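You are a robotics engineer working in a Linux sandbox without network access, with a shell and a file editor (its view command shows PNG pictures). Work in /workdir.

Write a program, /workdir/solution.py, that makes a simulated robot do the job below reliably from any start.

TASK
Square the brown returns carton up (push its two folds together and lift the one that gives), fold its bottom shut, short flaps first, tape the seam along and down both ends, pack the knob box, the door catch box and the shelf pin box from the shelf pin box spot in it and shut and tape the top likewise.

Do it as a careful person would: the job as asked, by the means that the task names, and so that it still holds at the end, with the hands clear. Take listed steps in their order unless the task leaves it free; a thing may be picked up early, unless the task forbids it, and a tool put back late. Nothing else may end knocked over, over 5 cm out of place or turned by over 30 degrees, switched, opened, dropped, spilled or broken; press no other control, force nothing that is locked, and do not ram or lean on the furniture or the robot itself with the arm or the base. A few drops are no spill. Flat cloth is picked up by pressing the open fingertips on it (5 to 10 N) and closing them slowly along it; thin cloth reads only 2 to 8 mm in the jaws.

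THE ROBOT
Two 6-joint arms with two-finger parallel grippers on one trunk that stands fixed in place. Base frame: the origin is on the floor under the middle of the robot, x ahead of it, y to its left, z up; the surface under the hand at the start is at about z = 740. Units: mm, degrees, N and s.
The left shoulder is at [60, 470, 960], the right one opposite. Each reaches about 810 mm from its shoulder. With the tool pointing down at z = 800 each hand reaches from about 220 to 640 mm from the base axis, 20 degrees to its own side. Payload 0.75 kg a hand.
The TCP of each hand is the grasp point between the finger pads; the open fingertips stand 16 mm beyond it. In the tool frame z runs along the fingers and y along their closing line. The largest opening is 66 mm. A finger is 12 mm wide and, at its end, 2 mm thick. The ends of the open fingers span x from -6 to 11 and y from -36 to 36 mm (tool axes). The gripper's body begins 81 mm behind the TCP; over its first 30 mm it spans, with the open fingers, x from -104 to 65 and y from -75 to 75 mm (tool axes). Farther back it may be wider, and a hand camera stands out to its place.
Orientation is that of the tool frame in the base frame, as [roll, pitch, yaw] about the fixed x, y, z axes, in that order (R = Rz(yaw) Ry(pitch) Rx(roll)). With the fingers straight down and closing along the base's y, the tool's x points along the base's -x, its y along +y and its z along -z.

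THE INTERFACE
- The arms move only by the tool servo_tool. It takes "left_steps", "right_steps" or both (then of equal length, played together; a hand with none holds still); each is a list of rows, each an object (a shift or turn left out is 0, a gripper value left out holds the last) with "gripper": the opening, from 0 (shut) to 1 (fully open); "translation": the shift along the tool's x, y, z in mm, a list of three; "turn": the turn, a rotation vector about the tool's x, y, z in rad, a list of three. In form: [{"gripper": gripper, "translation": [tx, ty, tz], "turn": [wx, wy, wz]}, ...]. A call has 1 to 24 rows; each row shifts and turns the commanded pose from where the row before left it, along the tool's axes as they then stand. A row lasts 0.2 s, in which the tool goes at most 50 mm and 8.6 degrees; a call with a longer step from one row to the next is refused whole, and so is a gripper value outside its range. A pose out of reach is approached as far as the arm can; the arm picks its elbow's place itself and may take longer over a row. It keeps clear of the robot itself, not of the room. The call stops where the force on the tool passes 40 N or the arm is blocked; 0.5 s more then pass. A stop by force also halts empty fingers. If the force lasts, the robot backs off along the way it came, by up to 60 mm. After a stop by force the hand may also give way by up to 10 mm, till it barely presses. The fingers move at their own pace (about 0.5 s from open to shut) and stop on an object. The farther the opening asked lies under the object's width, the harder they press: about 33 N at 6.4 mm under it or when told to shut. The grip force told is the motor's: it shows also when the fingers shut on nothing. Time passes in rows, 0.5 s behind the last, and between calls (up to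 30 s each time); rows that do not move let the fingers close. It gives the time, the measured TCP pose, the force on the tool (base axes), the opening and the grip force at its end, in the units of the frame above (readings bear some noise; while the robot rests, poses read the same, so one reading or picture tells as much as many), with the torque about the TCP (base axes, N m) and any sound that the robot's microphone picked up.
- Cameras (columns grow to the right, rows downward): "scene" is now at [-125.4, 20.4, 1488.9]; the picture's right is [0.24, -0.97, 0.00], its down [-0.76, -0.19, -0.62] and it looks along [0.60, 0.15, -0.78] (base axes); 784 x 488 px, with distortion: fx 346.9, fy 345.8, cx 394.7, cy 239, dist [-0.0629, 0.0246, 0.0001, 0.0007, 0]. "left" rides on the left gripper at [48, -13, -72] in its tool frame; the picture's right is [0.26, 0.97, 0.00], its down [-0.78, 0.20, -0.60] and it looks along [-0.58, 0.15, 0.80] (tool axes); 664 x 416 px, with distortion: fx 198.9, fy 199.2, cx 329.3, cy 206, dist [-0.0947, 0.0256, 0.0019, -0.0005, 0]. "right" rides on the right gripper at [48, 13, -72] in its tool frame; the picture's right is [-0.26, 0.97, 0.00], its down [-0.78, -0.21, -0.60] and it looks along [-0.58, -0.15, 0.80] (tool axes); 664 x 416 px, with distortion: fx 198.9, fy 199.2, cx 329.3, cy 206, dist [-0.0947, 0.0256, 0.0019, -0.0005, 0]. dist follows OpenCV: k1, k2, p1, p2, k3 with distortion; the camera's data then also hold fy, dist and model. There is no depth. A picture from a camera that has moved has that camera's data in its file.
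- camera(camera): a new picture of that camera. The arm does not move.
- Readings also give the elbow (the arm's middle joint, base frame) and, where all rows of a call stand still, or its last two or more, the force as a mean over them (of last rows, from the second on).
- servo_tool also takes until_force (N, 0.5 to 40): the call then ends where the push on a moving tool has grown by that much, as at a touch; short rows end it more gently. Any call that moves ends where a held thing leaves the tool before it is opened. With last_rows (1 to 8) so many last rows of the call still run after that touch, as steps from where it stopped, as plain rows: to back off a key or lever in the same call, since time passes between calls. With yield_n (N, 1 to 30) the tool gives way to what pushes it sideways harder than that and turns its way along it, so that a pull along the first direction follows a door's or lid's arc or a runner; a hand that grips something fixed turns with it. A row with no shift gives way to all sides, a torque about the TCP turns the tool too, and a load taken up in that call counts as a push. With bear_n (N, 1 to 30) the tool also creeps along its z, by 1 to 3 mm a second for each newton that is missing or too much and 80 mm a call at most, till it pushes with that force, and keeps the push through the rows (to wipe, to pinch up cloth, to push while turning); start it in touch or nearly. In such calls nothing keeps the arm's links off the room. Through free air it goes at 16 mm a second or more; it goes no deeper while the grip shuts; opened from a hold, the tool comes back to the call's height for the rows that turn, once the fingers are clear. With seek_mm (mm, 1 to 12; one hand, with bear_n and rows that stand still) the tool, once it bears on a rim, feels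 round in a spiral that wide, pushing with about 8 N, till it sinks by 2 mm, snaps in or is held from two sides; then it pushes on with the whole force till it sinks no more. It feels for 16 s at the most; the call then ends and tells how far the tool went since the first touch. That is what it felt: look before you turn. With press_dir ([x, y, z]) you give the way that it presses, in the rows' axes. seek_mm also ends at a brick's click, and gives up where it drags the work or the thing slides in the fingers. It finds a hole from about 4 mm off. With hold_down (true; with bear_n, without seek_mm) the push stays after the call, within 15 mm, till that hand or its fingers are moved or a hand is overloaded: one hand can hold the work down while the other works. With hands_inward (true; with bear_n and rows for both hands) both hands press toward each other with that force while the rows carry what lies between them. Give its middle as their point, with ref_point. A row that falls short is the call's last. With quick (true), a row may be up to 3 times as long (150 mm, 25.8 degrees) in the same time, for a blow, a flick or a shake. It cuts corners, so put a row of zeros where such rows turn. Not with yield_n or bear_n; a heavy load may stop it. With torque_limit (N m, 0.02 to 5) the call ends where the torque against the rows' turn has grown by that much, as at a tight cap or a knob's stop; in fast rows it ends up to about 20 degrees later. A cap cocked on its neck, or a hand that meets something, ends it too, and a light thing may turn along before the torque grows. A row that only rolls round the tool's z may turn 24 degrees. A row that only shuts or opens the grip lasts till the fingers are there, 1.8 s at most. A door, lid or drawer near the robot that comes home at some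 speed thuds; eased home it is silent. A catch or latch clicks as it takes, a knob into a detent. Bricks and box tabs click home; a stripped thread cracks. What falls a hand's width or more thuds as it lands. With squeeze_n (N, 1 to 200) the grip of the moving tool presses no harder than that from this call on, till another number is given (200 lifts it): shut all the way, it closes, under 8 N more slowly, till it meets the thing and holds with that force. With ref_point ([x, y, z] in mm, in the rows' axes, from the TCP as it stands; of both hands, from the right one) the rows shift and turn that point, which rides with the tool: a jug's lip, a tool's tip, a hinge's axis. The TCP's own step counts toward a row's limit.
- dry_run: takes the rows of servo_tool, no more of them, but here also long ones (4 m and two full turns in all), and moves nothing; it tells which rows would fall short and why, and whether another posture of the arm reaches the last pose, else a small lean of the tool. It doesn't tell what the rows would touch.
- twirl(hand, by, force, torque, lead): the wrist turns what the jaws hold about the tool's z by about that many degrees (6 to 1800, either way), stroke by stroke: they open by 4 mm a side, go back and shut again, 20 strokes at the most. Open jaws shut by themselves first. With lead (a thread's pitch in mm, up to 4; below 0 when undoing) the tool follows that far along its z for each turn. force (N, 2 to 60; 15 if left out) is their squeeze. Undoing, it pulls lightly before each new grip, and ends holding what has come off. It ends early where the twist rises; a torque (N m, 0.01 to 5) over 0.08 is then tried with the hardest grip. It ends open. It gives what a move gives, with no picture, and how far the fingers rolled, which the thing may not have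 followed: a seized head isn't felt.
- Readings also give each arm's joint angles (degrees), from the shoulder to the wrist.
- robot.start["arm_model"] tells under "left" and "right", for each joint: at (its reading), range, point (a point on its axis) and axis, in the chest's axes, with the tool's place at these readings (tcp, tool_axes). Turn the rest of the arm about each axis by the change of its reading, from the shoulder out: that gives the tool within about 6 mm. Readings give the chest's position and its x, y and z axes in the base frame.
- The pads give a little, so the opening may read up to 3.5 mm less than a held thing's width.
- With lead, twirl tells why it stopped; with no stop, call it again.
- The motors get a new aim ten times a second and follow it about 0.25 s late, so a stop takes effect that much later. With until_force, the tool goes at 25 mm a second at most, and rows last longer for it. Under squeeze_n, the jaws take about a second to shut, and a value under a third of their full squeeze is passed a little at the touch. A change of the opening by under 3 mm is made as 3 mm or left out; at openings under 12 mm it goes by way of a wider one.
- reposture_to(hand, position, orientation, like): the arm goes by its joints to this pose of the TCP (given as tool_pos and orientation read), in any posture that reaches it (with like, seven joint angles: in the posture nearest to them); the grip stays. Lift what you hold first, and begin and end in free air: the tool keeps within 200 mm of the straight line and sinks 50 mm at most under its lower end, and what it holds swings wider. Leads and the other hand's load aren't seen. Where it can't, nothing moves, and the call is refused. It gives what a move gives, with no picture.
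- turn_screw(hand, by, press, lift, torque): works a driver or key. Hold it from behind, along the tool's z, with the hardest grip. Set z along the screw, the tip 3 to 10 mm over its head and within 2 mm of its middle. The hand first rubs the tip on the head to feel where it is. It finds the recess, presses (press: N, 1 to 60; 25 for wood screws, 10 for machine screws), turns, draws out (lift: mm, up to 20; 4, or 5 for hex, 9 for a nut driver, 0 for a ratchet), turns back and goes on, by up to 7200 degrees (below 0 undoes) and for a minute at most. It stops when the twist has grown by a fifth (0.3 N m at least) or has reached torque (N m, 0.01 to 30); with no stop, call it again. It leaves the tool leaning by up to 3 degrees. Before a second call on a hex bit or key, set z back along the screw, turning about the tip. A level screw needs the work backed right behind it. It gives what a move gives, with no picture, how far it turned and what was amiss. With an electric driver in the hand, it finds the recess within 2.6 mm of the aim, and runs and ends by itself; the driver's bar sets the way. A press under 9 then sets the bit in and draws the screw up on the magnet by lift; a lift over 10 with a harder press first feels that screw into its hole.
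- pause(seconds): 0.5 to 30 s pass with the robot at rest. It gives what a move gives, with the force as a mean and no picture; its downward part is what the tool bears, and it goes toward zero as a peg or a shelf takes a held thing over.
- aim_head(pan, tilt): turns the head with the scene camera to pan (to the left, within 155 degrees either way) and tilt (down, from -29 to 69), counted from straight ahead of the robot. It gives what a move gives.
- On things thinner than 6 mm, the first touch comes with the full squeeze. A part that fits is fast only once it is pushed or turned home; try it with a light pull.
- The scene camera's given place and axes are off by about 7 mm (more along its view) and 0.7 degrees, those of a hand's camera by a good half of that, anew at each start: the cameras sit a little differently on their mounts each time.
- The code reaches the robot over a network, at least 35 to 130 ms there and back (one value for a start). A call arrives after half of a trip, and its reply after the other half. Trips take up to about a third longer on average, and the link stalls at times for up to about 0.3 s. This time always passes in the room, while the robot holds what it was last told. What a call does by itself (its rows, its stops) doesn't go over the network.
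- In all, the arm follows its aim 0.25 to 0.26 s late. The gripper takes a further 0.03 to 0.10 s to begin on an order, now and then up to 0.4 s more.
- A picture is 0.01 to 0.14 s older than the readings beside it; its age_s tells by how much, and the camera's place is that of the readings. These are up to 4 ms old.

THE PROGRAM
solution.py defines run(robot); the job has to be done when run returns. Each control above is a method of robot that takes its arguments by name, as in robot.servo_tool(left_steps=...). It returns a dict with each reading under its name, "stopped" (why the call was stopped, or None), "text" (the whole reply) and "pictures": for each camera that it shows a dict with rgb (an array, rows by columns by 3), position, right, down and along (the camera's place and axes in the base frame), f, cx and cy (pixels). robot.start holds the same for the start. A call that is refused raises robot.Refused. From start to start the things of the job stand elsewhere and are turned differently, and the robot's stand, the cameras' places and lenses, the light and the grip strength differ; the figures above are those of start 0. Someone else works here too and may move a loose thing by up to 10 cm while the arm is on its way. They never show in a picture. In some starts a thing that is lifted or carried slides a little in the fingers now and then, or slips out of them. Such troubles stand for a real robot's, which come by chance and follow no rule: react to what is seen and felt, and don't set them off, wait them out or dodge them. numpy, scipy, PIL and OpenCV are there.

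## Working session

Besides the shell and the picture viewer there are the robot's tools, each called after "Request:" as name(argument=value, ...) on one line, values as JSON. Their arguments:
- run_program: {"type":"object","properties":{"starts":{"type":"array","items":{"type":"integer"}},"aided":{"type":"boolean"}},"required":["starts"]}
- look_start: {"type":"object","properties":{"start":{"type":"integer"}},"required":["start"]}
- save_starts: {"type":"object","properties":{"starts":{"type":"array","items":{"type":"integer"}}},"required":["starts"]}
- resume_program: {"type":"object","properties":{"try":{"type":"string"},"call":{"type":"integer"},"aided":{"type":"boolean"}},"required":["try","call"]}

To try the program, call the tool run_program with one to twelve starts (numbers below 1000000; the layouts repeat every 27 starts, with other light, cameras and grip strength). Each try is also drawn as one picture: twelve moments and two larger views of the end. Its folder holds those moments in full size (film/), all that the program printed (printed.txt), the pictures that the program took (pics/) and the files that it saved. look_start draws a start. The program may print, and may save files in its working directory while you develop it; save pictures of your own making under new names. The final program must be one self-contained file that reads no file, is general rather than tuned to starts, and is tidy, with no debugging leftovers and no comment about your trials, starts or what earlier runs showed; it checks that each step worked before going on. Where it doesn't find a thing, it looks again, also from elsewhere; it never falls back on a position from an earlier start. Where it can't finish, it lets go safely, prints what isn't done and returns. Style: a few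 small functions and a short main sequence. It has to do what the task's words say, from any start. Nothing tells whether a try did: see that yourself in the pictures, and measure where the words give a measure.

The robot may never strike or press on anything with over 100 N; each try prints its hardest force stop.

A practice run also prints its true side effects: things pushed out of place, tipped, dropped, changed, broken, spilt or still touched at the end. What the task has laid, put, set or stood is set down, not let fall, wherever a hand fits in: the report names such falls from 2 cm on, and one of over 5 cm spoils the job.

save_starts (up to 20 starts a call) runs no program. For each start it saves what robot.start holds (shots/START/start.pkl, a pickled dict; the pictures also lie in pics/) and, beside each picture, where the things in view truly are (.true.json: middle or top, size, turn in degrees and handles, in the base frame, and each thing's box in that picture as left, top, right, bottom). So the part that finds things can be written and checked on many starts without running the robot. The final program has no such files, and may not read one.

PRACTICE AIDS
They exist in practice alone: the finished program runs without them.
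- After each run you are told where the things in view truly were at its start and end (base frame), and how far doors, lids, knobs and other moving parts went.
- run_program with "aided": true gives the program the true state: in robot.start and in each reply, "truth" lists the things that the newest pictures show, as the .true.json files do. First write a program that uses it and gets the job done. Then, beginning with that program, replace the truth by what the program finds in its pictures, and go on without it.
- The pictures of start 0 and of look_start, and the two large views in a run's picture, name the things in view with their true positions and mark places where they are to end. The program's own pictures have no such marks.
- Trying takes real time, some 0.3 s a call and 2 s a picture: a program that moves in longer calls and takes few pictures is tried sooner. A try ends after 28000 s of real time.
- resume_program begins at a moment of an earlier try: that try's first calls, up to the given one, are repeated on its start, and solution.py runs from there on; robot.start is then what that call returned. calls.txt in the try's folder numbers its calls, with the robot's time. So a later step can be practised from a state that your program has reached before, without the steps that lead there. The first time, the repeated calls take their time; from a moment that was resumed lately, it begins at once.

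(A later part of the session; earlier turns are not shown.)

```bash
cd /workdir/src; cat d_survey.py e_fit.py f_find.py h_main.py
```

```text
def features(pic, view):
    """Rays and descriptors of a picture's keypoints, found after turning it to a view that all pictures share."""
    def rays(u, v):
        return np.stack([u - 500, v - 500, np.full_like(u, 1.25 * pic["f"])], -1) @ view.T

    pixels = project(pic, pic["pose"][:3, 3] + rays(*np.mgrid[:1000., :1000.][::-1])).astype(np.float32)
    grey = cv2.cvtColor(pic["rgb"], cv2.COLOR_RGB2GRAY)
    turned, seen = (cv2.remap(image, pixels, None, cv2.INTER_CUBIC) for image in (grey, np.ones_like(grey)))
    sift = cv2.SIFT_create(contrastThreshold=0.012, enable_precise_upscale=True)
    points = {point.pt: point for point in sift.detect(turned, cv2.erode(seen, np.ones((15, 15))))}
    points = sorted((point for point in points.values() if point.size < 16), key=lambda point: -point.response)[:1200]
    for point in points:
        point.angle = 0
    if len(points) < 10:
        return np.zeros((0, 3)), np.zeros((0, 128))
    points, marks = sift.compute(turned, points)
    found = rays(*np.array([point.pt for point in points]).T) @ pic["pose"][:3, :3]
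    return found / np.linalg.norm(found, axis=1, keepdims=True), np.sqrt(marks / marks.sum(1, keepdims=True))


def matches(pics):
    """Rows of two pictures' numbers and their rays to one and the same point."""
    rows = []
    for view in (DOWN, axes(X - 0.2 * Z, -Z)):
        found = [features(pic, view) for pic in pics]
        for i, j in combinations([n for n in range(len(pics)) if len(found[n][0])], 2):
            unlike = 1 - found[i][1] @ found[j][1].T
            best, (first, second) = unlike.argmin(1), np.partition(unlike, 1)[:, :2].T
            sure = np.flatnonzero((first < 0.5 * second) & (unlike.argmin(0)[best] == np.arange(len(best))))
            rows += [(i, j, *found[i][0][n], *found[j][0][best[n]]) for n in sure[::len(sure) // 60 + 1]]
    return np.array(rows)


def ray_misses(pics, pairs, errors):
    """By how many degrees each pair of rays fails to meet, given the joint offsets and camera errors."""
    cameras = np.array([true_pose(pic, *errors[pic["camera"]]) for pic in pics])
    A, B = cameras[pairs[:, 0].astype(int)], cameras[pairs[:, 1].astype(int)]
    a, b = np.einsum("nij,nj->ni", A[:, :3, :3], pairs[:, 2:5]), np.einsum("nij,nj->ni", B[:, :3, :3], pairs[:, 5:])
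    across_a, across_b = np.cross(B[:, :3, 3] - A[:, :3, 3], np.stack([a, b]))
    return np.degrees((across_a * b).sum(1) / np.sqrt((across_a ** 2 + across_b ** 2).sum(1)))


def fit_errors(pics, pairs):
    """The joint offsets and camera errors that make the matched rays meet, and the share of them that then do."""
    def errors(x):
        return {camera: (row[:6] * (0.7, 0.5, 0.5, 2, 2, 2), pose(6 * row[6:9], turn(slack * row[9:])))
                for camera, row, slack in zip(CAMERAS, x.reshape(3, 12), (0.004, 0.004, 0.01))}

    def residuals(x, scale):
        misses = ray_misses(pics, pairs, errors(x)) / scale
        return np.r_[misses / np.sqrt(1 + misses ** 2), x]

    x = np.zeros(36)
    for scale in (4, 1.5, 0.5, 0.2):
        x = least_squares(residuals, x, args=(scale,), method="lm", max_nfev=300, ftol=1e-5).x
    return errors(x), np.mean(np.abs(ray_misses(pics, pairs, errors(x))) < 0.2)


def survey(rig):
    """Measure the joints' offsets and the cameras' mounting errors from pictures of the room."""
    rig.call("aim_head", **HEAD)
    rig.rest(*HANDS)
    pics = [rig.look()]
    for q in SURVEY_POSTURES:
        rig.go(dict.fromkeys(HANDS, vec(*q)), speed=215, spin=36, settle=2)
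        pics += [rig.look(hand) for hand in HANDS]
    rig.rest(*HANDS)
    errors, rig.agreement = fit_errors(pics, matches(pics))
    rig.camera_errors = {camera: errors[camera][1] for camera in CAMERAS}
    for hand in HANDS:
        rig.arms[hand].offsets = errors[hand][0]
        rig.anchor(hand, REST[hand])


# ---- Fitting outlines to pictures ------------------------------------------------------------------------------------

def blur(image, sigma):
    return cv2.GaussianBlur(image, (0, 0), sigma)


def lookup(image, pixels):
    values = cv2.remap(image, pixels.reshape(len(pixels), -1, 2).astype(np.float32), None, cv2.INTER_LINEAR)
    return values.reshape(pixels.shape[:-1] + image.shape[2:])


def edge_field(pic):
    """For each pixel, how clearly an edge runs through it, as a vector at twice the edge's angle."""
    tones = blur(np.log(pic["rgb"] + np.float32(25)), 0.6)
    gx, gy = (cv2.Sobel(tones, -1, dx, 1 - dx, scale=1 / 8) for dx in (1, 0))
    contrast = blur((gx * gx + gy * gy).mean(2), 3) + 1e-4
    return np.dstack([(gy * gy - gx * gx).mean(2), (-2 * gx * gy).mean(2)]) / contrast[..., None]


def unhidden(eye, points, panels):
    """Which points (tries by points) the eye sees past the rectangular panels."""
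    seen, rays = np.ones(points.shape[:2], bool), (points - eye).astype(np.float32)
    for panel in panels:
        u, v = panel[:, 1] - panel[:, 0], panel[:, 3] - panel[:, 0]
        frame = np.stack([w / (w * w).sum(1, keepdims=True) for w in (u, v, np.cross(u, v))], 2).astype(np.float32)
        start, way = (eye - panel[:, :1]).astype(np.float32) @ frame, rays @ frame
        share = -start[..., 2:] / (way[..., 2:] + 1e-12)
        inside = np.abs(start[..., :2] + share * way[..., :2] - 0.5) < 0.5
        seen &= ~(inside[..., 0] & inside[..., 1] & (share[..., 0] < 0.997))
    return seen


def crowding(pixels, middles, ways, seen):
    """How many visible sides of the outlines run along each piece, so that an edge counts only once."""
    corners = pixels[:, :, ::6]
    sides = (np.roll(corners, -1, 2) - corners).reshape(len(pixels), -1, 1) + 1e-6
    local = (middles[:, None] - corners.reshape(sides.shape)) * (1 / sides)
    there = np.take_along_axis(seen.reshape(len(seen), -1, 6), np.clip(6 * local.real, 0, 5).astype(int), 2)
    there &= (np.abs(local.real - 0.5) < 0.5) & (np.abs((ways[:, None] * (np.abs(sides) / sides)).imag) < 0.35)
    return np.maximum((there * np.clip(1.6 - np.abs(local.imag) * np.abs(sides) / 2.5, 0, 1)).sum(1), 1)


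def outline_score(pic, field, outlines):
    """How much edge lies under the visible parts of each try's outlines, and how long those are in pixels."""
    steps = [np.repeat(np.roll(line, -1, 1) - line, 24 // line.shape[1], 1) * line.shape[1] / 24 for line in outlines]
    starts = [line[:, :1] + np.cumsum(step, 1) - step for line, step in zip(outlines, steps)]
    seen = unhidden(pic["pose"][:3, 3], np.hstack(starts) + np.hstack(steps) / 2,
                    [line for line in outlines if line.shape[1] == 4])
    pixels = (project(pic, np.stack(starts, 1)) @ (1, 1j)).astype(np.complex64)
    pieces = (np.roll(pixels, -1, 2) - pixels).reshape(seen.shape) + 1e-6
    middles, ways = pixels.reshape(seen.shape) + pieces / 2, pieces / np.abs(pieces)
    edges = lookup(field, np.stack([middles.real, middles.imag], -1)) @ (1, 1j)
    lengths = seen * (edges != 0) * np.abs(pieces) / crowding(pixels, middles, ways, seen)
    return (lengths * (edges / ways ** 2).real).sum(1), lengths.sum(1) + 1


def fit(pic, shape, guess, slack, bends=(), tries=1500):
    """Lay a shape's outlines on the picture's edges; their mean support runs from 0 to about 2.

    The pose is sought within slack (x, y, z, roll, pitch, yaw) of the guess, and each bend within its (low, high).
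    """
    def measure(values, sigma):
        values = values.reshape(-1, len(low))
        R = guess[:3, :3] @ Rotation.from_rotvec(values[:, 3:6], degrees=True).as_matrix()
        origins = apply(guess, values[:, None, :3])
        return outline_score(pic, fields[sigma],
                             [corners @ R.transpose(0, 2, 1) + origins for corners in shape(*values[:, 6:].T)])

    def score(values, sigma):
        support, length = measure(values, sigma)
        return (support - 0.55 / max(sigma, 1) ** 2 * length).reshape(values.shape[:-1])

    field, chance = edge_field(pic), np.random.default_rng(pic["rgb"].sum())
    fields = {sigma: blur(field, sigma) for sigma in (4, 3, 2, 1.2, 0.6)}
    low, high = np.array([(-s, s) for s in slack] + list(bends), float).T
    pace = np.r_[2, 2, 2, 1, 1, 1, np.full(len(low) - 6, 1.5)]
    best = chance.uniform(low, high, (tries, len(low)))
    scores = np.concatenate([score(some, 4) for some in np.array_split(best, tries // 250)])
    for share, sigma, rounds in ((25, 3, 4), (70, 2, 6), (250, 1.2, 10), (750, 0.6, 14)):
        best = best[np.argsort(-scores)[:tries // share + 2]]
        for _ in range(rounds):
            size = (len(best), 8 + 150 // len(best), len(low))
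            kin = best[:, None] + sigma * pace * chance.standard_t(1.5, size) * (chance.random(size) < 0.45)
            kin = np.where(chance.random(size) < 0.08, chance.uniform(low, high, size), np.clip(kin, low, high))
            kin[:, 0] = best
            marks = np.concatenate([score(some, sigma) for some in np.array_split(kin, len(kin) // 40 + 1)])
            best, scores = kin[np.arange(len(kin)), marks.argmax(1)], marks.max(1)
    values = best[scores.argmax()]
    return Sighting(shape, guess @ pose(values[:3], turn(np.radians(values[3:6]))), values[6:], scores.max(),
                    np.divide(*measure(values, 0.6))[0])


def best_of(sightings):
    return max(sightings, key=lambda found: found.score)


def outline(*corners):
    numbers = np.stack(np.broadcast_arrays(*(number for corner in corners for number in corner)), -1)
    return numbers.reshape(-1, len(corners), 3).astype(float)


def walls(corners, low, high):
    return [outline((*a, low), (*b, low), (*b, high), (*a, high)) for a, b in zip(corners, corners[1:] + corners[:1])]


def ring(x, y, z, radius):
    angles, radius = np.radians(np.arange(0, 360, 15)), radius / np.cos(np.radians(7.5))
    return outline(*((x + radius * np.cos(a), y + radius * np.sin(a), z) for a in angles))


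def box_shape(size):
    """A box with its label toward one side or the other; a fallen one may be tipped over or propped up at one end."""
    def shape(facing, tipped, slope):
        x, y, z = size[0] / 2, np.where(tipped > 0, size[2], size[1]) / 2, np.where(tipped > 0, size[1], size[2])
        corners = [(x, y), (-x, y), (-x, -y), (x, -y)]
        label = outline(*((0.94 * a, 0.66 * b - 0.26 * y * np.sign(facing), z) for a, b in corners))
        R = Rotation.from_rotvec(np.outer(slope, Y), degrees=True).as_matrix()
        return [line @ R + x * abs(R[:, :1, 2:]) * Z
                for line in walls(corners, 0, z) + [outline(*((a, b, z) for a, b in corners)), label]]
    return shape


def roll_shape(height=HUB[2]):
    return [ring(*HUB[:2], height, 54), ring(*HUB[:2], height, 38)]


def gun_shape(pic, place):
    """The tape gun's roll, hub, roller, handle and side plate as the picture would show them, in levelled(place)."""
    eye = apply(inv(place), pic["pose"][:3, 3])
    across, up = unit(np.cross(X, eye - (0, -17, 0))), np.sign(eye[2])
    _, y, z = np.sign(across) * (0, 4, 10) + 7 * across
    handle = outline((-156, y - 17, z), (-22, y - 17, z), (-22, -y - 17, -z), (-156, -y - 17, -z))
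    plate = [outline((-39, 27, -29), (61, 26, -29), (144, -54, -29), (-38, -29, -29))] if up < 0 else []
    lines = roll_shape(up * HUB[2]) + [ring(*ROLLER[:2], 26 * up, 12), handle] + plate
    if is_on_edge(place):
        lines += [mantle(HUB, 54, eye), mantle(ROLLER + 26 * Z, 12, eye)]
    return lambda: [apply(inv(levelled(place)) @ place, line) for line in lines]


def mantle(end, radius, eye):
    """The half that the eye sees of a cylinder that reaches from its end along z to as far below 0."""
    arc = [end + rot(Z, angle) @ unit((eye - end) * (1, 1, 0)) * radius for angle in np.linspace(-88, 88, 12)]
    return outline(*arc, *(point * (1, 1, -1) for point in reversed(arc)))


def is_on_edge(gun):
    return abs(gun[2, 2]) < 0.5


def sleeve_shape(angle):
    """The carton lying on one long wall and opened by this angle, with the creases of its flaps."""
    c, s = np.cos(np.radians(angle)), np.sin(np.radians(angle))
    half, height = 120 + 2 * s, 8 + 169 * s
    folds = [(half, 6 - 4 * s), (half - 170 * c, height), (-half - 170 * c, height), (-half, 2)]
    return [line[..., (0, 2, 1)] for line in walls(folds, -136, 136) + walls(folds, -50, 50)[:2]]


def carton_shape(rim):
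    """The standing carton, skewed by an angle, with its near, right, far and left flap each bent in by one."""
    def shape(skew, *flaps):
        lean = 88 * np.sin(np.radians(skew))
        corners = [(123 + lean, 88), (-123 + lean, 88), (-123 - lean, -88), (123 - lean, -88)]
        panels = walls(corners, 0, rim)
        for wall, inward, drop, bend in zip(panels[:4], (-Y, X, Y, -X), (0, 4, 0, 4), np.radians(flaps)):
            hinge = 0.987 * wall[:, 2:] + 0.013 * wall[:, :1:-1] - drop * Z
            reach = np.outer(np.sin(bend), 86 * inward + 2 * Z) + np.outer(np.cos(bend), 85 * Z)
            panels.append(np.hstack([hinge, hinge[:, ::-1] + reach[:, None]]))
        return panels
    return shape


def turned_shape(roll):
    """The carton with its bottom taped and its top flaps open, rolled from bottom up about its middle."""
    def shape(*flaps):
        panels = carton_shape(TOP_UP)(0 * flaps[0], *flaps)
        bottom = np.stack([wall[:, 0] for wall in panels[:4]], 1)
        panels += [bottom, bottom * (1, 24 / 88, 1)]
        return [(panel - TURNED_HEIGHTS[-180] * Z) @ rot(X, 180 + roll).T for panel in panels]
    return shape


# ---- Finding things --------------------------------------------------------------------------------------------------

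def colour_spot(pic, hue, low, high, height):
    """The place on the table, between two corners, that shows most of a strong hue (its middle and spread)."""
    places = np.stack(np.meshgrid(*map(np.arange, low, high, (3, 3)), [height], indexing="ij"), -1)[:, :, 0]
    hsv = cv2.cvtColor(lookup(pic["rgb"], project(pic, places)) + np.float32(8), cv2.COLOR_RGB2HSV)
    likeness = blur(np.exp(-(((hsv[..., 0] - hue[0] + 180) % 360 - 180) / hue[1]) ** 2) * hsv[..., 1] ** 4, 5)
    return places.reshape(-1, 3)[likeness.argmax()]


def search(rig, what, locate, least=0.75):
    """Look for a thing with the head camera; if it is not seen well, look again with the head turned."""
    for pan, tilt in ((0, 0), (14, 4), (-14, 4)):
        if pan:
            rig.call("aim_head", pan=HEAD["pan"] + pan, tilt=HEAD["tilt"] + tilt)
        found = locate(rig.look())
        if pan:
            rig.call("aim_head", **HEAD)
        if found.support > least:
            return found
    raise Trouble(f"the {what} is not to be seen")


def fit_box(pic, name, ways):
    spot = colour_spot(pic, HUES[name], (190, -150), (740, 470), TABLE + 25)
    rough = fit(pic, box_shape(BOXES[name]), placed(*spot[:2], 0), (62, 62, 0, 0, 0, 105), ways, 5000)
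    return fit(pic, rough.shape, rough.place, (16, 22, 0, 0, 0, 7), ways, 3000)


def find_box(rig, name):
    def locate(pic):
        lying, propped = fit_box(pic, name, LYING), fit_box(pic, name, PROPPED)
        return propped if propped.score > lying.score and abs(propped.bends[2]) > 17 else lying

    found = search(rig, name, locate)
    rig.ways[name] = PROPPED if found.bends[2] else LYING
    return found.place


def fit_gun(pic, rests, step):
    """Try these ways of resting, turned by every so many degrees."""
    def guesses(rest):
        middle = apply(rest, -35 * X)
        spot = colour_spot(pic, HUES["tape gun"], (190, -780), (780, -220), TABLE + middle[2])
        return [placed(*spot[:2], yaw) @ shifted(rest, -middle[0] * X) for yaw in range(10, 370, step)]

    def near(guess, x, y, yaw):
        found = fit(pic, gun_shape(pic, guess), levelled(guess), (x, y, 0, 0, 0, yaw), tries=5000)
        return found._replace(place=found.place @ inv(levelled(guess)) @ guess)

    rough = best_of(near(guess, 120, 90, 0.6 * step) for rest in rests for guess in guesses(rest))
    return near(rough.place, 12, 12, 6)


def find_gun(rig):
    def locate(pic):
        flat = fit_gun(pic, GUN_FLAT, 90)
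        return flat if flat.support > 1.2 else best_of([flat, fit_gun(pic, GUN_ON_EDGE, 45)])

    return search(rig, "tape gun", locate, 0.65).place


def fit_sleeve(pic):
    return best_of(fit(pic, sleeve_shape, placed(430, -20, 90), (230, 170, 0, 0, 0, 45), [angles], 9000)
                   for angles in ((1, 4), (4, 105)))


def fit_carton(pic, rim, shut=False):
    bends = [(-2, 2)] + [(90, 90)] * 4 if shut else [(-10, 10)] + [(-45, 72), (-8, 98)] * 2
    return fit(pic, carton_shape(rim), placed(405, -30, 110), (150, 115, 0, 0, 0, 45), bends, 12000)


def find_sleeve(rig):
    """Where the lying carton is, and by how much it is opened."""
    rig.carton = search(rig, "carton", fit_sleeve)
    return rig.carton.place, rig.carton.bends[0]


def find_carton(rig, rim, shut=False):
    """Where the standing carton is, and by how much its near, right, far and left flap are bent in."""
    rig.carton = search(rig, "carton", lambda pic: fit_carton(pic, rim, shut))
    return rig.carton.place, rig.carton.bends[1:]


def find_turned_carton(rig):
    """How far the carton with its shut bottom is rolled from bottom up, and where its middle is."""
    def locate(pic):
        return max((fit(pic, shape, shifted(placed(405, -30, 110), TURNED_HEIGHTS[roll] * Z), (150, 115, 0, 0, 0, 45),
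                        [(-7, 7)] * 4, 5000) for shape, roll in rolls.items()),
                   key=lambda found: found.score * found.support)

    rolls = {turned_shape(roll): roll for roll in TURNED_HEIGHTS}
    rig.carton = search(rig, "carton", locate)
    return rolls[rig.carton.shape], rig.carton.place


def confirm(pic, what, shape, place, bends=(), reach=(105, 105, 30), least=0.5):
    """Tell where exactly a thing is, just before it is touched, unless someone has moved it."""
    near, far = (fit(pic, shape, place, (x, y, 0, 0, 0, yaw), bends, 4000) for x, y, yaw in ((12, 10, 8), reach))
    if near.support < least or far.support > 1.22 * near.support and not is_near(far.place, near.place, 10, 6):
        raise Trouble(f"the {what} has been moved")
    return near.place


def has_box_colour(pic, name, place):
    """Whether a box at this place, held against the white of its label, has the colour of the one named."""
    corners = project(pic, apply(place, np.hstack(box_shape(BOXES[name])(0, 0, 0))[0]))
    inside = cv2.fillConvexPoly(np.zeros(pic["rgb"].shape[:2]), cv2.convexHull(corners.round().astype(np.int32)), 1)
    colours = pic["rgb"][cv2.erode(inside, np.ones((5, 5))) > 0] + 1.0
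    if len(colours) < 50:
        return False
    white = colours[colours.min(1) >= np.percentile(colours.min(1), 85)].mean(0)
    return np.argmax(colours.mean(0) / white) == round(HUES[name][0] / 120)


def confirm_carton(rig):
    shape, place, bends = rig.carton[:3]
    return confirm(rig.look(), "carton", shape, place, list(zip(bends, bends)))


def confirm_box(rig, name, place):
    return confirm(rig.look("left"), name, box_shape(BOXES[name]), place, rig.ways[name], (65, 16, 10), 0.78)


def confirm_gun(rig, place):
    pic = rig.look("right")
    return confirm(pic, "tape gun", gun_shape(pic, place), levelled(place)) @ inv(levelled(place)) @ place


def gun_in_hand(rig):
    """The hand's pose in the frame of the gun that it holds, which may have slid and turned between the pads."""
    def narrow_down(tries):
        best = fit(pic, roll_shape, place, (25, 4, 15, 2, 15, 0), tries=tries)
        for reach in (5, 3, 1.5):
            best = best_of([best, fit(pic, roll_shape, best.place, reach * vec(1, 0.9, 1, 0.45, 1, 0), tries=tries)])
        return best

    pic, place = rig.look("right"), rig.at("right") @ inv(GUN_GRASP)
    found = best_of(narrow_down(tries) for tries in (3000, 3250, 3500))
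    if found.support < 0.7:
        raise Trouble("the tape gun is not in the hand")
    slip = inv(place) @ found.place
    return inv(pose(slip[:3, 3] * (1, 0, 1), turn(rotvec(slip[:3, :3]) * Y))) @ GUN_GRASP


def has_buckled(rig, sleeve):
    """Whether the flat carton, lifted by one fold, has begun to open and is not just tilted like a plank."""
    found = fit(rig.look(), sleeve_shape, sleeve @ pose(4 * Z, rot(Y, 2)), (15, 15, 5, 0, 2.5, 4), [(1, 18)])
    return found.bends[0] > 8 and found.support > 0.85 * rig.carton.support


def tape_tint(pic, place, spots):
    """How much more amber than the card on both sides each spot (along, height) on the carton's middle line looks."""
    points = [[(along, across, height) for across in (-7, 7, -62, 62)] for along, height in spots]
    warmth = np.log(lookup(blur(np.float32(pic["rgb"]), 1), project(pic, apply(place, points))) + 5) @ (2, -1, -1)
    return warmth[:, :2].min(1) - warmth[:, 2:].mean(1)


# ---- Checks and the main sequence ------------------------------------------------------------------------------------

def is_surveyed(rig):
    return rig.agreement > 0.3


def is_clear(rig):
    return all(is_parked(find_box(rig, name)) for name in BOXES)


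def is_square(rig):
    return find_sleeve(rig)[1] > 80


def is_standing(rig):
    pic = rig.look()
    return fit_carton(pic, BOTTOM_UP).score > fit_sleeve(pic).score


def short_flaps_are_in(rig, rim):
    """They are partly hidden then, so ask whether the picture is explained about as well with them folded."""
    pic = rig.look()
    free = fit_carton(pic, rim)
    bends = [(76, 100) if n in (2, 4) else (bend, bend) for n, bend in enumerate(free.bends)]
    return fit(pic, free.shape, free.place, (3, 3, 0, 0, 0, 1), bends).score > free.score - 28


def long_flaps_are_in(rig, rim):
    return min(find_carton(rig, rim)[1][::2]) > 35


def is_taped(rig, rim):
    """Whether tape runs along the whole seam and down the near end and, as the right hand sees it, the far end."""
    place = find_carton(rig, rim, shut=True)[0]
    seam, end = [(along, rim + 2) for along in range(-110, 111, 20)], vec(*((124, rim - down) for down in (12, 26, 40)))
    return (tape_tint(rig.look(), place, [*seam, *end]).min() > 0.11
            and tape_tint(rig.look_from("right", BEYOND_CARTON), place, end * (-1, 1)).min() > 0.25)


def is_top_up(rig):
    return find_turned_carton(rig)[0] == -180


def is_splayed(rig):
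    return max(find_carton(rig, TOP_UP)[1][::2]) < -12


def is_packed(rig, name):
    """Whether the left hand's camera sees the box in the carton."""
    place = rig.carton.place
    pic = rig.look_from("left", OVER_CARTON)
    spot = colour_spot(pic, HUES[name], place[:2, 3] - (60, 80), place[:2, 3] + (60, 80), TABLE + 55)
    found = fit(pic, box_shape(BOXES[name]), pose(spot - 28 * Z), (60, 60, 22, 0, 0, 105), LYING, 8000)
    return found.support > 0.7 if name in rig.packed else found.support > 1.2 and has_box_colour(pic, name, found.place)


def is_tidy(rig):
    return rig.gun_home is None


STEPS = [
    ("measure the arms and cameras", survey, is_surveyed),
    ("make room on the table", clear_table, is_clear),
    ("square the carton up", square_up, is_square),
    ("stand it bottom up", stand_up, is_standing),
    ("fold the short bottom flaps", fold_short_flaps, short_flaps_are_in, BOTTOM_UP),
    ("fold the long bottom flaps", fold_long_flaps, long_flaps_are_in, BOTTOM_UP),
    ("tape the bottom", tape_seam, is_taped, BOTTOM_UP),
    ("turn it top up", turn_top_up, is_top_up),
    ("spread the long top flaps", splay_flaps, is_splayed),
    *((f"pack the {name}", pack, is_packed, name) for name in BOXES),
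    ("fold the short top flaps", fold_short_flaps, short_flaps_are_in, TOP_UP),
    ("fold the long top flaps", fold_long_flaps, long_flaps_are_in, TOP_UP),
    ("tape the top", tape_seam, is_taped, TOP_UP),
    ("put the tape gun back", tidy_gun, is_tidy),
]


def withdraw(rig, hand):
    """Put down what the hand carries, or let go of what it pinches, and bring it to rest."""
    arm = rig.arms[hand]
    arm.restart(rig.call("pause", seconds=2))
    if hand in rig.put_down and rig.holds(hand):
        rig.nudge({hand: np.clip(1090 - arm.wanted[2, 3], 0, 220 if hand == "left" else 120) * Z}, speed=80)
        rig.anchor(hand, arm.q)
        rig.put_down[hand]()
    rig.put_down.pop(hand, None)
    if rig.width(hand) > 1.5 and rig.reply[hand + "_gripper_force"] > 5:
        rig.stay(hand, grip=min(rig.width(hand) / 66 + 0.55, 1))
    with suppress(Trouble):
        if rig.at(hand)[2, 3] < 1035:  # back along the fingers first, lest they lift what they are wedged against
            rig.nudge({hand: -40 * arm.wanted[:3, 2]}, speed=60)
    with suppress(Trouble):
        while rig.at(hand)[2, 3] < 1035:
            rig.nudge({hand: 45 * Z})
    if arm.q[4] > 0:
        with suppress(Trouble):
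            rig.rest(hand)
    rig.anchor(hand, REST[hand])


def recover(rig, hand):
    for _ in range(3):
        with suppress(Trouble):
            withdraw(rig, hand)
            return True
    return False


def attempt(rig, what, step, check, *arguments):
    """Carry a step out, several times if need be, and tell whether it has worked."""
    for _ in range(8):
        try:
            step(rig, *arguments)
        except Trouble as trouble:
            print(f"{what}: {trouble}")
            if not all([recover(rig, hand) for hand in HANDS]):
                return False
        with suppress(Trouble):
            if check(rig, *arguments):
                return True
    return False


def run(robot):
    rig = Rig(robot)
    for number, step in enumerate(STEPS):
        if not attempt(rig, *step):
            print("Not done:", "; ".join(what for what, *_ in STEPS[number:]))
            return
    print("The carton is packed and taped.")
```

```bash
cd /workdir/src; cat g_steps.py
```

```text
# ---- Ways of handling ------------------------------------------------------------------------------------------------

def leaning(toward, degrees):
    """Axes of a tool that points down with its body leaning toward a direction (or away, below 0)."""
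    return axes(-Z, np.cross(Z, toward)) @ rot(Y, degrees)


def reaching(hand, point):
    """A tool pose for touching a point from above, leaning as far as the arm's reach needs."""
    away = (point - shoulder(hand)) * (1, 1, 0)
    return tip(point, leaning(away, -np.interp(np.linalg.norm(away), (480, 680), (10, 45))))


def outward(hand, degrees):
    """Axes of a tool that leans to its own side, with its bulkier side down."""
    return leaning(side(hand) * Y, degrees)


def by_hand(stages):
    return {hand: [stage[hand] for stage in stages] for hand in stages[0]}


def come_down(rig, goals, height, grip, check=confirm_carton):
    """Swing the hands over their goals, see that the thing is still there, and lower them."""
    rig.hover(goals, height, grip)
    check(rig)
    rig.go(goals, speed=110)


def drag(rig, spots, place, goal, force, check=confirm_carton):
    """Press the shut fingers on spots of a thing (in its own frame) and slide it to the goal."""
    def touches(at):
        return {hand: reaching(hand, apply(at, spot)) for hand, spot in spots.items()}

    height = TABLE + 90 + max(spot[2] for spot in spots.values())
    come_down(rig, {hand: shifted(T, 12 * Z) for hand, T in touches(place).items()}, height, 0, check)
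    rig.go(touches(place), speed=30)
    rig.stay(*spots, push=dict.fromkeys(spots, -force * Z))
    rig.go(by_hand([touches(between(place, goal, share)) for share in np.linspace(0, 1, 7)[1:]]), speed=90, settle=2)
    rig.rest(*spots, height=height)


# ---- The boxes -------------------------------------------------------------------------------------------------------

def box_grasp(name, place):
    """The left hand's pose for holding a box by its long sides, leaning a little toward the shoulder."""
    away = X * np.sign(place[:3, 0] @ (place[:3, 3] - shoulder("left")))
    return place @ tip((BOXES[name][2] - 18) * Z, leaning(away, -12))


def pick_box(rig, name, place):
    rig.hover({"left": box_grasp(name, place)}, 850, grip=1)
    rig.go({"left": shifted(box_grasp(name, place), 50 * Z)}, speed=110, settle=1)
    place = confirm_box(rig, name, place)
    grasp = box_grasp(name, place)
    rig.go({"left": [shifted(grasp, 35 * Z), grasp]}, speed=60)
    rig.stay("left", grip=0, squeeze_n=14, settle=4)
    if not BOXES[name][2] - 5 < rig.width("left") < BOXES[name][1] + 7:
        rig.stay("left", grip=1)
        raise Trouble(f"the {name} is not in the hand")
    rig.put_down["left"] = lambda: set_box(rig, name, place)
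    rig.nudge({"left": 48 * Z}, speed=80)


def set_box(rig, name, goal, height=815):
    """Carry the held box at this height, set it down on the goal and lift the fingers clear of it."""
    release = box_grasp(name, goal)
    rig.go({"left": [raised(rig.arms["left"].wanted, height), raised(release, height)]}, speed=130, settle=2)
    rig.go({"left": shifted(release, 15 * Z)}, speed=90)
    rig.go({"left": release}, speed=30)
    del rig.put_down["left"]
    rig.stay("left", grip=min(rig.width("left") + 7, 66) / 66)
    rig.nudge({"left": -35 * release[:3, 2]}, speed=60)


def clear_table(rig):
    """Line the boxes up at the table's left end, to make room for the carton."""
    for _ in range(6):
        places = {name: find_box(rig, name) for name in BOXES}
        astray = [name for name in BOXES if not is_parked(places[name])]
        if not astray:
            return
        name = min(astray, key=lambda name: (rig.ways[name] is LYING, gap(places[name], pose(shoulder("left")))[0]))
        place = places.pop(name)
        far = (place[:3, 3] - shoulder("left")) * (1, 1, 0)
        if np.linalg.norm(far) > 550:
            drag(rig, {"left": (0, 0, BOXES[name][2])}, place, shifted(place, 500 * unit(far) - far), 4,
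                 lambda rig: confirm_box(rig, name, place))
        else:
            pick_box(rig, name, place)
            set_box(rig, name, nearest_free_slot(place, places.values()))
            rig.rest("left", height=850)


def nearest_free_slot(place, others):
    return max(SLOTS, key=lambda slot: (min(70, *(gap(slot, other)[0] for other in others)), -gap(slot, place)[0]))


def is_parked(place):
    return min(gap(place, slot)[0] for slot in SLOTS) < 20


def pack(rig, name):
    place = slide(rig, TOP_UP, TURNING_PLACE, slack=1.7)
    box = find_box(rig, name)
    pick_box(rig, name, box)
    rig.nudge({"left": min(285 - box[1, 3], 0) * Y}, speed=110)  # away from the table's edge
    confirm_carton(rig)
    set_box(rig, name, place @ PACKING[name], 1000)
    rig.packed.append(name)
    rig.rest("left", height=985)


# ---- Squaring, turning and folding the carton ------------------------------------------------------------------------

def folds(sleeve, angle, spread=0, rise=0):
    """Tool poses at the sleeve's two folds when it is opened by this angle; the right jaws straddle theirs."""
    c, s = np.cos(np.radians(angle)), np.sin(np.radians(angle))
    left = vec(120 + spread, 0, 4.5 + max(spread - 5, 0) / 2)
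    right = vec(-120 - (170 + spread) * c, 0, 4 + rise + (170 + spread) * s)
    return {"left": tip(apply(sleeve, left), rot(X, 15 * max(c, 0) - 45) @ DOWN, -2),
            "right": tip(apply(sleeve, right), rot(X, 25) @ DOWN, -12)}


def squeeze(force, slope=0):
    return {hand: side(hand) * force * vec(0, -1, slope) for hand in HANDS}


def start_folds(rig, sleeve, rise):
    """Push the flat sleeve's folds together till one gives; if none does, lay it down again."""
    rig.stay(*HANDS, push=squeeze(7))
    rig.go(folds(sleeve, 12, 0, rise), speed=40, push=squeeze(8, 0.07))
    for force in (13, 19, 25):
        rig.stay(*HANDS, push=squeeze(force, 0.08))
        if has_buckled(rig, sleeve):
            return True
    rig.go(folds(sleeve, 2, 0, rise), speed=40, push=squeeze(6))
    rig.go(folds(sleeve, 2, 14, 8), speed=40, push=squeeze(0))
    rig.rest(*HANDS, height=850)
    return False


def open_sleeve(rig, sleeve, angle):
    """Keep pushing the two folds together and lift the right one till the walls stand upright."""
    for stage, force in ((20, 10), (30, 6), (45, 4), (60, 4), (75, 3), (90, 3)):
        if stage > angle:
            c, s = np.cos(np.radians(stage)), np.sin(np.radians(stage))
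            moved = sleeve @ pose(((sleeve[1, 3] - TURNING_PLACE[1, 3]) * (c / np.cos(np.radians(angle)) - 1), 0, 0))
            rig.go(folds(moved, stage), speed=60, push=squeeze(force, 170 * s / (240 + 170 * c)))
    return moved


def fetch_sleeve(rig):
    """Slide the flat sleeve to where both hands reach its folds; tell its place and by how much it is opened."""
    for _ in range(5):
        sleeve, angle = find_sleeve(rig)
        if angle > 12 or is_near(sleeve, SQUARING_PLACE, 25, 5):
            return sleeve, min(angle, 85) if angle > 8 else 2
        drag(rig, {"left": (95, 40, 6), "right": (-230, 0, 13)}, sleeve, SQUARING_PLACE, 6)
    raise Trouble("the carton does not stay where it is put")


def break_in_folds(rig, sleeve):
    """Lean the sleeve well past square for a while, so that it stays square when it springs back."""
    def lead(angle, press, spread=0):
        c, s = np.cos(np.radians(angle)), np.sin(np.radians(angle))
        rig.go({"right": folds(sleeve, angle, spread)["right"]}, speed=40,
               push={"right": press * vec(0, c, -s) + (press > 0) * vec(0, s, c)})

    lead(90, 10)
    rig.nudge({"left": vec(0, 25, 20)})
    rig.nudge({"left": vec(0, 150, 120)})
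    for angle, press in ((100, 10), (110, 8), (120, 6), (130, 4), (139, 3)):
        lead(angle, press)
    rig.call("pause", seconds=3)
    for angle in (125, 115, 105, 95, 85):
        lead(angle, 0, 0 if angle > 110 else 8)
    lead(75, 0, 45)
    rig.rest(*HANDS, height=1000)


def square_up(rig):
    """A flat sleeve gives only to a push right on its creases, so the fingertip is tried at several heights."""
    for rise in (1, -1.5, -4, 3.5, -6.5):
        sleeve, angle = fetch_sleeve(rig)
        height = 830 + 170 * np.sin(np.radians(angle))
        come_down(rig, folds(sleeve, angle, 14, 8), height, {"left": 0, "right": 24 / 66})
        rig.go(by_hand([folds(sleeve, angle, spread, rise - angle // 8) for spread in (5, -1)]), speed=30)
        if angle > 8 or start_folds(rig, sleeve, rise):
            break_in_folds(rig, open_sleeve(rig, sleeve, angle))
            return


def turn_over(rig, middle, goal, rolls):
    """Clamp the carton squarely by its end walls, roll it and set it down."""
    def clamp(at, roll, spread=0):
        R = at[:3, :3] @ rot(X, roll)
        tilts = {hand: rot(at[:3, 1], -side(hand) * np.interp(at[2, 3], (812, 915), (7, 0))) for hand in HANDS}
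        return {hand: tip(apply(at, (side(hand) * (124 + spread), 0, 0)), tilts[hand] @ R @ leaning(side(hand) * X, 90))
                for hand in HANDS}

    come_down(rig, clamp(middle, rolls[0], 20), 960, grip=0.45)
    rig.go(clamp(middle, rolls[0]), speed=40)
    rig.stay(*HANDS, push=squeeze(14))
    way = [clamp(raised(between(middle, goal, share), 915), np.interp(share, (0, 1), rolls))
           for share in np.linspace(0, 1, 7)]
    rig.go(by_hand(way + [clamp(shifted(goal, 12 * Z), rolls[1])]), speed=80)
    rig.go(clamp(goal, rolls[1]), speed=30)
    rig.nudge({hand: 16 * side(hand) * Y for hand in HANDS}, speed=40)
    rig.rest(*HANDS, height=990)


def stand_up(rig):
    sleeve, angle = find_sleeve(rig)
    turn_over(rig, sleeve @ pose((-85 * np.cos(np.radians(angle)), 0, 87)), shifted(TURNING_PLACE, 136 * Z), (-90, 0))


def turn_top_up(rig):
    roll, middle = find_turned_carton(rig)
    if roll == 0:
        middle = shifted(slide(rig, BOTTOM_UP, TURNING_PLACE, 1.7, shut=True), TURNED_HEIGHTS[0] * Z)
    if roll != -180:
        turn_over(rig, middle, shifted(TURNING_PLACE, (TURNED_HEIGHTS[-180] + 2) * Z),
                  (roll, -180) if roll > -180 else (-180, -90))


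def tow(rig, place, rim, bend, goal):
    """Pinch the near long flap, which is bent in by so many degrees, and pull the carton to the goal."""
    pinch = tip((-30, 87, rim) + 58 * rot(X, bend) @ Z, rot(X, min(bend, 5)) @ leaning(X, -18))
    above = pinch @ pose((0, 0, -45))
    come_down(rig, {"right": place @ above}, TABLE + rim + 130, grip=0.8)
    rig.go({"right": place @ pinch}, speed=60)
    rig.stay("right", grip=0, squeeze_n=200, settle=4)
    rig.go({"right": [between(place, goal, share) @ pinch for share in np.linspace(0, 1, 7)[1:]]}, speed=80, spin=20)
    rig.stay("right", grip=0.8)
    rig.go({"right": goal @ above})
    rig.rest("right", height=TABLE + rim + 130)


def slide(rig, rim, goal, slack=1, shut=False):
    """Bring the standing carton to the goal and tell where exactly it stands."""
    for _ in range(4):
        place, flaps = find_carton(rig, rim, shut)
        if is_near(place, goal, 11 * slack, 4 * slack):
            return place
        if flaps[0] > 35:
            drag(rig, {"left": (85, 45, rim + 4), "right": (-85, -45, rim + 4)}, place, goal, 6.5)
        else:
            tow(rig, place, rim, flaps[0], goal)
    raise Trouble("the carton does not stay where it is put")


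def bend_flaps(rig, place, rim, ways_out, tools, angle, radius, press):
    """Bend two opposite flaps in (or out, below 0) and hold them there, so that they spring back only part way.

    Tell which hands were kept from getting down that far.
    """
    def touches(a, clearance=4):
        c, s = np.cos(np.radians(a)), np.sin(np.radians(a))
        off = np.sign(angle) * clearance
        return {hand: tip(apply(place, out + unit(out) * (off * c - radius * s) + (rim + radius * c + off * s) * Z),
                          tools[hand]) for hand, out in ways_out.items()}

    come_down(rig, touches(0, 60 if angle > 0 else 25), 975, grip=0)
    rig.go(by_hand([touches(a) for a in np.linspace(0, angle, 10)]), speed=22)
    rig.stay(*tools, push={hand: press * (touches(angle, 0)[hand] - touches(angle, 1)[hand])[:3, 3] for hand in tools})
    rig.call("pause", seconds=10)
    kept_up = [hand for hand in tools if rig.at(hand)[2, 3] > rig.arms[hand].wanted[2, 3] + 12]
    rig.go(by_hand([touches(a) for a in np.linspace(angle, angle / 3, 5)]), speed=60,
           push=dict.fromkeys(tools, np.zeros(3)))
    rig.rest(*tools, height=TABLE + rim + 125)
    return kept_up


def splay_flaps(rig):
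    """Bend the long top flaps a little outward, so that the hand finds its way between them."""
    bend_flaps(rig, slide(rig, TOP_UP, TURNING_PLACE), TOP_UP, {hand: -87 * side(hand) * Y for hand in HANDS},
               {hand: outward(hand, 35) for hand in HANDS}, -68, 60, 0)


def ease_short_flaps(rig, rim):
    """Bend each short flap half way in by itself, while the other hand keeps the carton from sliding away."""
    for hand, other in (HANDS, HANDS[::-1]):
        place, away = slide(rig, rim, TURNING_PLACE, 1.5), 25 * side(other) * Y
        prop = tip(apply(place, (130 * side(other), 0, rim - 18)), outward(other, 40))
        come_down(rig, {other: shifted(prop, away)}, 1030, grip=0)
        rig.go({other: prop}, speed=40)
        bend_flaps(rig, place, rim - 4, {hand: 122 * side(hand) * X}, {hand: outward(hand, 10)}, 90, 55, 0)
        rig.nudge({other: away})
        rig.rest(other, height=1030)


def fold_short_flaps(rig, rim):
    """Fold both at once, so that the pushes cancel; they do not if one flap is bent in already.

    The hands only just fit between the long flaps; one that lands on a flap's edge tries again a little aside.
    """
    if max(find_carton(rig, rim)[1][1::2]) > 25:
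        ease_short_flaps(rig, rim)
    ways_out, tools = {hand: 122 * side(hand) * X for hand in HANDS}, {hand: outward(hand, 10) for hand in HANDS}
    for aside in (10, -10, 0):
        kept_up = bend_flaps(rig, slide(rig, rim, TURNING_PLACE), rim - 4, ways_out, tools, 154, 40, 5)
        if not kept_up:
            return
        for hand in kept_up:
            ways_out[hand][1] = aside
    raise Trouble("a short flap does not go down")


def fold_long_flaps(rig, rim):
    """Turned to the taping place, the carton may show an upright short flap that was seen edge-on before."""
    place = slide(rig, rim, TAPING_PLACE)
    if rig.carton.bends[1] < 15 and not short_flaps_are_in(rig, rim):
        fold_short_flaps(rig, rim)
        raise Trouble("a short flap was still up")
    tools = {"left": place[:3, :3] @ leaning(1.1 * X - Y, 40), "right": place[:3, :3] @ leaning(-Y, -35)}
    bend_flaps(rig, place, rim, {hand: -87 * side(hand) * Y for hand in HANDS}, tools, 90, 58, 6)


# ---- The tape gun ----------------------------------------------------------------------------------------------------

def gun_roll(degrees):
    """The right hand's pose on the gun at the lifting place, when the gun is tipped over the edge of its roll."""
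    edge = pose((36, 62, -26))
    return LIFTING_PLACE @ edge @ pose(axes=rot(X, -degrees)) @ inv(edge) @ GUN_GRASP


def twist(grasp, least):
    """The right wrist's angle in a grasp from above, counted on from the least."""
    x, y, _ = (grasp[:3, 3] - shoulder("right")) @ grasp[:3, :3]
    return (np.degrees(np.arctan2(y, -x)) - least) % 360 + least


def grip_gun(rig, place, grasp, least_twist):
    """Grip the gun's handle, a little askew where the wrist would be at its limit."""
    def hand_at(where):
        angle = twist(where @ grasp, least_twist)
        return where @ grasp @ pose(axes=rot(Z, np.clip(angle, -170, 170) - angle))

    rig.hover({"right": hand_at(place)}, 870, grip=1)
    goal = hand_at(confirm_gun(rig, place))
    rig.go({"right": [shifted(goal, 60 * Z), goal]}, speed=70)
    rig.stay("right", grip=0, squeeze_n=200, settle=4)
    if abs(rig.width("right") - HANDLE_WIDTH) > 5:
        raise Trouble("the tape gun is not in the hand")


def lay_gun_right(rig, place):
    """Lift the gun by the end of its handle till it hangs, turn it, and lay it down with its roll up."""
    up = place[2, 2] * Z
    grip_gun(rig, place, tip(vec(-130, -17, 0) - 11 * up, axes(-up, Y)), -180)
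    way = [LAYING_PLACE @ tip(vec(150, -17, 17) + rot(Y, -a) @ Z * 280, leaning(X, (a - 90) / 2))
           for a in range(0, 91, 10)]
    hanging = posture("right", LAYING_PLACE @ tip(vec(-15, -17, 325), DOWN))
    rig.go({"right": chain("right", np.append(hanging[:5], rig.arms["right"].q[5]))[0]}, speed=80, squeeze_n=18)
    rig.go({"right": [hanging, shifted(way[0], 25 * Z)]})
    rig.go({"right": way}, speed=80)
    rig.stay("right", grip=1)
    rig.rest("right", height=900)


def tip_gun_flat(rig, place):
    """Push a gun that stands on edge toward the laying place, and upward so that it tips and does not slide."""
    hub, across = apply(place, HUB * (1, 1, 0)), place[:3, 2]
    across = across * np.sign(across @ (LAYING_PLACE[:3, 3] - hub))
    way = [reaching("right", hub + ahead * across + up * Z) for ahead, up in ((-65, 8), (-42, 8), (0, 44), (40, 48))]
    come_down(rig, {"right": way[0]}, 1000, 0, lambda rig: confirm_gun(rig, place))
    rig.go({"right": way[1:]}, speed=40, settle=2)
    rig.rest("right", height=1000)


def fetch_gun(rig):
    """Tell where the tape gun lies ready to be taken; one that has fallen is drawn near and laid right first."""
    for _ in range(5):
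        place = find_gun(rig)
        far = (apply(place, (-100, -17, 0)) - shoulder("right")) * (1, 1, 0)
        if is_on_edge(place):
            tip_gun_flat(rig, place)
        elif np.linalg.norm(far) > 545 or far[0] < 160:
            drag(rig, {"right": (25, 0, 27 * place[2, 2])}, place, pose((420, -490, place[2, 3]), place[:3, :3]), 8,
                 lambda rig: confirm_gun(rig, place))
        elif place[2, 2] < 0 or twist(place @ GUN_GRASP, 60) > 215:
            lay_gun_right(rig, place)
        else:
            return place
    raise Trouble("the tape gun does not come to lie right")


def take_gun(rig, place):
    """Slide the gun round and tip it up on the table, so that it does not twist in the jaws once it is lifted.

    On the way the wrist passes through straight, which the servo rows cannot do.
    """
    grip_gun(rig, place, GUN_GRASP, 0)
    rig.gun_home = rig.arms["right"].wanted if rig.gun_home is None else rig.gun_home
    rig.go({"right": [gun_roll(a) for a in (0, 12, 24)]}, speed=80, spin=20)
    rig.anchor("right", posture("right", gun_roll(48), 1))
    rig.put_down["right"] = lambda: put_gun(rig)
    rig.go({"right": gun_roll(60)}, spin=20, push={"right": 2.5 * Z})
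    rig.go({"right": shifted(gun_roll(60), 70 * Z)}, speed=100)


def put_gun(rig):
    way = [q for q in GUN_WAY_BACK if q[0] < rig.arms["right"].q[0]]
    rig.go({"right": way + [posture("right", shifted(gun_roll(60), 70 * Z), 1)]}, speed=180, push={"right": 2.5 * Z})
    rig.go({"right": shifted(gun_roll(60), 5 * Z)}, speed=80)
    rig.go({"right": gun_roll(48)}, spin=15, push={"right": np.zeros(3)})
    del rig.put_down["right"]
    rig.anchor("right", posture("right", gun_roll(24)))
    rig.go({"right": [gun_roll(12), gun_roll(0)]}, spin=20)
    slide_gun_home(rig)


def slide_gun_home(rig):
    rig.go({"right": rig.gun_home}, speed=80, spin=20, settle=2)
    rig.gun_home = None
    rig.stay("right", grip=1)
    rig.rest("right", height=900)


def tidy_gun(rig):
    """Bring a gun that has slipped out of the fingers back to where it was taken from."""
    if rig.gun_home is not None:
        grip_gun(rig, fetch_gun(rig), GUN_GRASP, 0)
        slide_gun_home(rig)


class Taping:
    """Leads the roller of the gun in the right hand over the middle line of a carton, given the pose of its top."""

    def __init__(self, rig, top):
        self.rig, self.top, self.grasp = rig, top, GUN_GRASP

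    def hand_pose(self, along, height, pitch):
        R = rot(Y, pitch) @ rot(X, -90)
        return self.top @ pose(vec(along, 0, height) - R @ ROLLER, R) @ self.grasp

    def roll(self, along, height, pitch, forward=0, up=2, speed=40):
        """Bring the roller to this point with the gun at this pitch, pushing forward and up with these forces."""
        self.rig.go({"right": self.hand_pose(along, height, pitch)}, speed=speed,
                    push={"right": forward * self.top[:3, 0] + up * Z})

    def lag(self):
        """Pressed on an end wall, the gun twists the jaws apart, and its roller sinks by about this much."""
        return min(10 * (self.rig.width("right") - HANDLE_WIDTH), 35)

    def up_far_end(self):
        self.rig.go({"right": posture("right", self.hand_pose(-170, 40, 55), 1)}, speed=180)
        self.grasp = gun_in_hand(self.rig)
        self.rig.arms["right"].bearing = apply(inv(self.grasp), ROLLER)
        self.roll(-160, 20, 50, speed=90)
        self.roll(-152, -41, 30, speed=60)
        self.roll(-136, -41, 30, forward=11)
        press = 11 if self.lag() > 1.5 else 12.5  # harder, unless the jaws already feel it
        self.roll(-136, -41, 30, forward=press)
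        self.roll(-136, 8, 21, forward=press, up=3.5, speed=25)
        self.roll(-136, 8 + self.lag(), 21, forward=press, up=3.5, speed=25)
        self.roll(-148, 10 + self.lag() / 2, 25)
        self.roll(-146, 38 + self.lag() / 2, 55)

    def onto_seam(self):
        """Dab the tape down twice behind the edge, since the roller may miss it the first time."""
        self.roll(-110, 38, 98, up=2.5)
        self.grasp = gun_in_hand(self.rig)
        self.roll(-106, 30, 99, up=2.5)
        self.roll(-106, 13, 99, up=-7)
        self.roll(-106, 28, 99, up=2.5)
        self.roll(-95, 24, 97, up=2.5)
        self.roll(-95, 13, 97, up=-7)
        self.roll(-70, 13, 94, forward=1.5, up=-7)

    def along_seam(self):
        """The left hand makes way and holds the carton down beside the seam."""
        rig, ahead = self.rig, self.top[:3, 0]
        hold = self.top @ tip(vec(25, -68, 5), leaning(Y - 0.45 * X, -42))
        rig.nudge({"left": 25 * ahead + 50 * Z}, grip=0)
        rig.go({"left": [shifted(hold, 40 * ahead + 45 * Z), shifted(hold, 35 * Z)]})
        rig.go({"left": hold}, speed=50)
        rig.stay("left", push={"left": -16 * Z})
        self.roll(108, 13, 94, forward=1.5, up=-7)
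        rig.stay("left", push={"left": 4 * ahead - 16 * Z})
        self.roll(117, 13, 100, forward=1.5, up=-3)
        self.roll(132, 24, 118, up=2.5)

    def down_near_end(self):
        """Drawing the gun away at the end cuts the tape."""
        self.roll(148, 15, 140)
        self.grasp = gun_in_hand(self.rig)
        self.roll(150, 2, 164)
        self.roll(139, 4, 164, forward=-11)
        self.roll(139, self.lag() / 2 - 34, 154, forward=-11, up=0, speed=25)
        self.roll(152, self.lag() / 2 - 38, 140)
        self.roll(230, -32, 120, up=2.5)
        self.roll(200, 1002 - self.top[2, 3], 125, up=2.5, speed=100)
        self.rig.arms["right"].bearing = FINGERTIPS


def hold_flaps_shut(rig, top):
    straddle = top @ tip(vec(40, 0, 5), leaning(-X, -35))
    come_down(rig, {"left": shifted(straddle, 60 * Z)}, straddle[2, 3] + 100, grip=1)
    rig.go({"left": straddle}, speed=40)
    rig.stay("left", push={"left": -14 * Z})
    rig.carton = rig.carton._replace(bends=(0, 90, 90, 90, 90))


def tape_seam(rig, rim):
    """Hold the long flaps shut and run the gun's roller up one end, along the seam and down the other end."""
    place, gun_place = slide(rig, rim, TAPING_PLACE, 1.5), fetch_gun(rig)
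    hold_flaps_shut(rig, shifted(place, (rim + 2) * Z))
    take_gun(rig, gun_place)
    taping = Taping(rig, shifted(confirm_carton(rig), (rim + 2) * Z))
    taping.up_far_end()
    taping.onto_seam()
    taping.along_seam()
    taping.down_near_end()
    rig.nudge({"left": 50 * Z})
    rig.nudge({"left": vec(0, 300, 60)})
    rig.rest("left")
    put_gun(rig)
```

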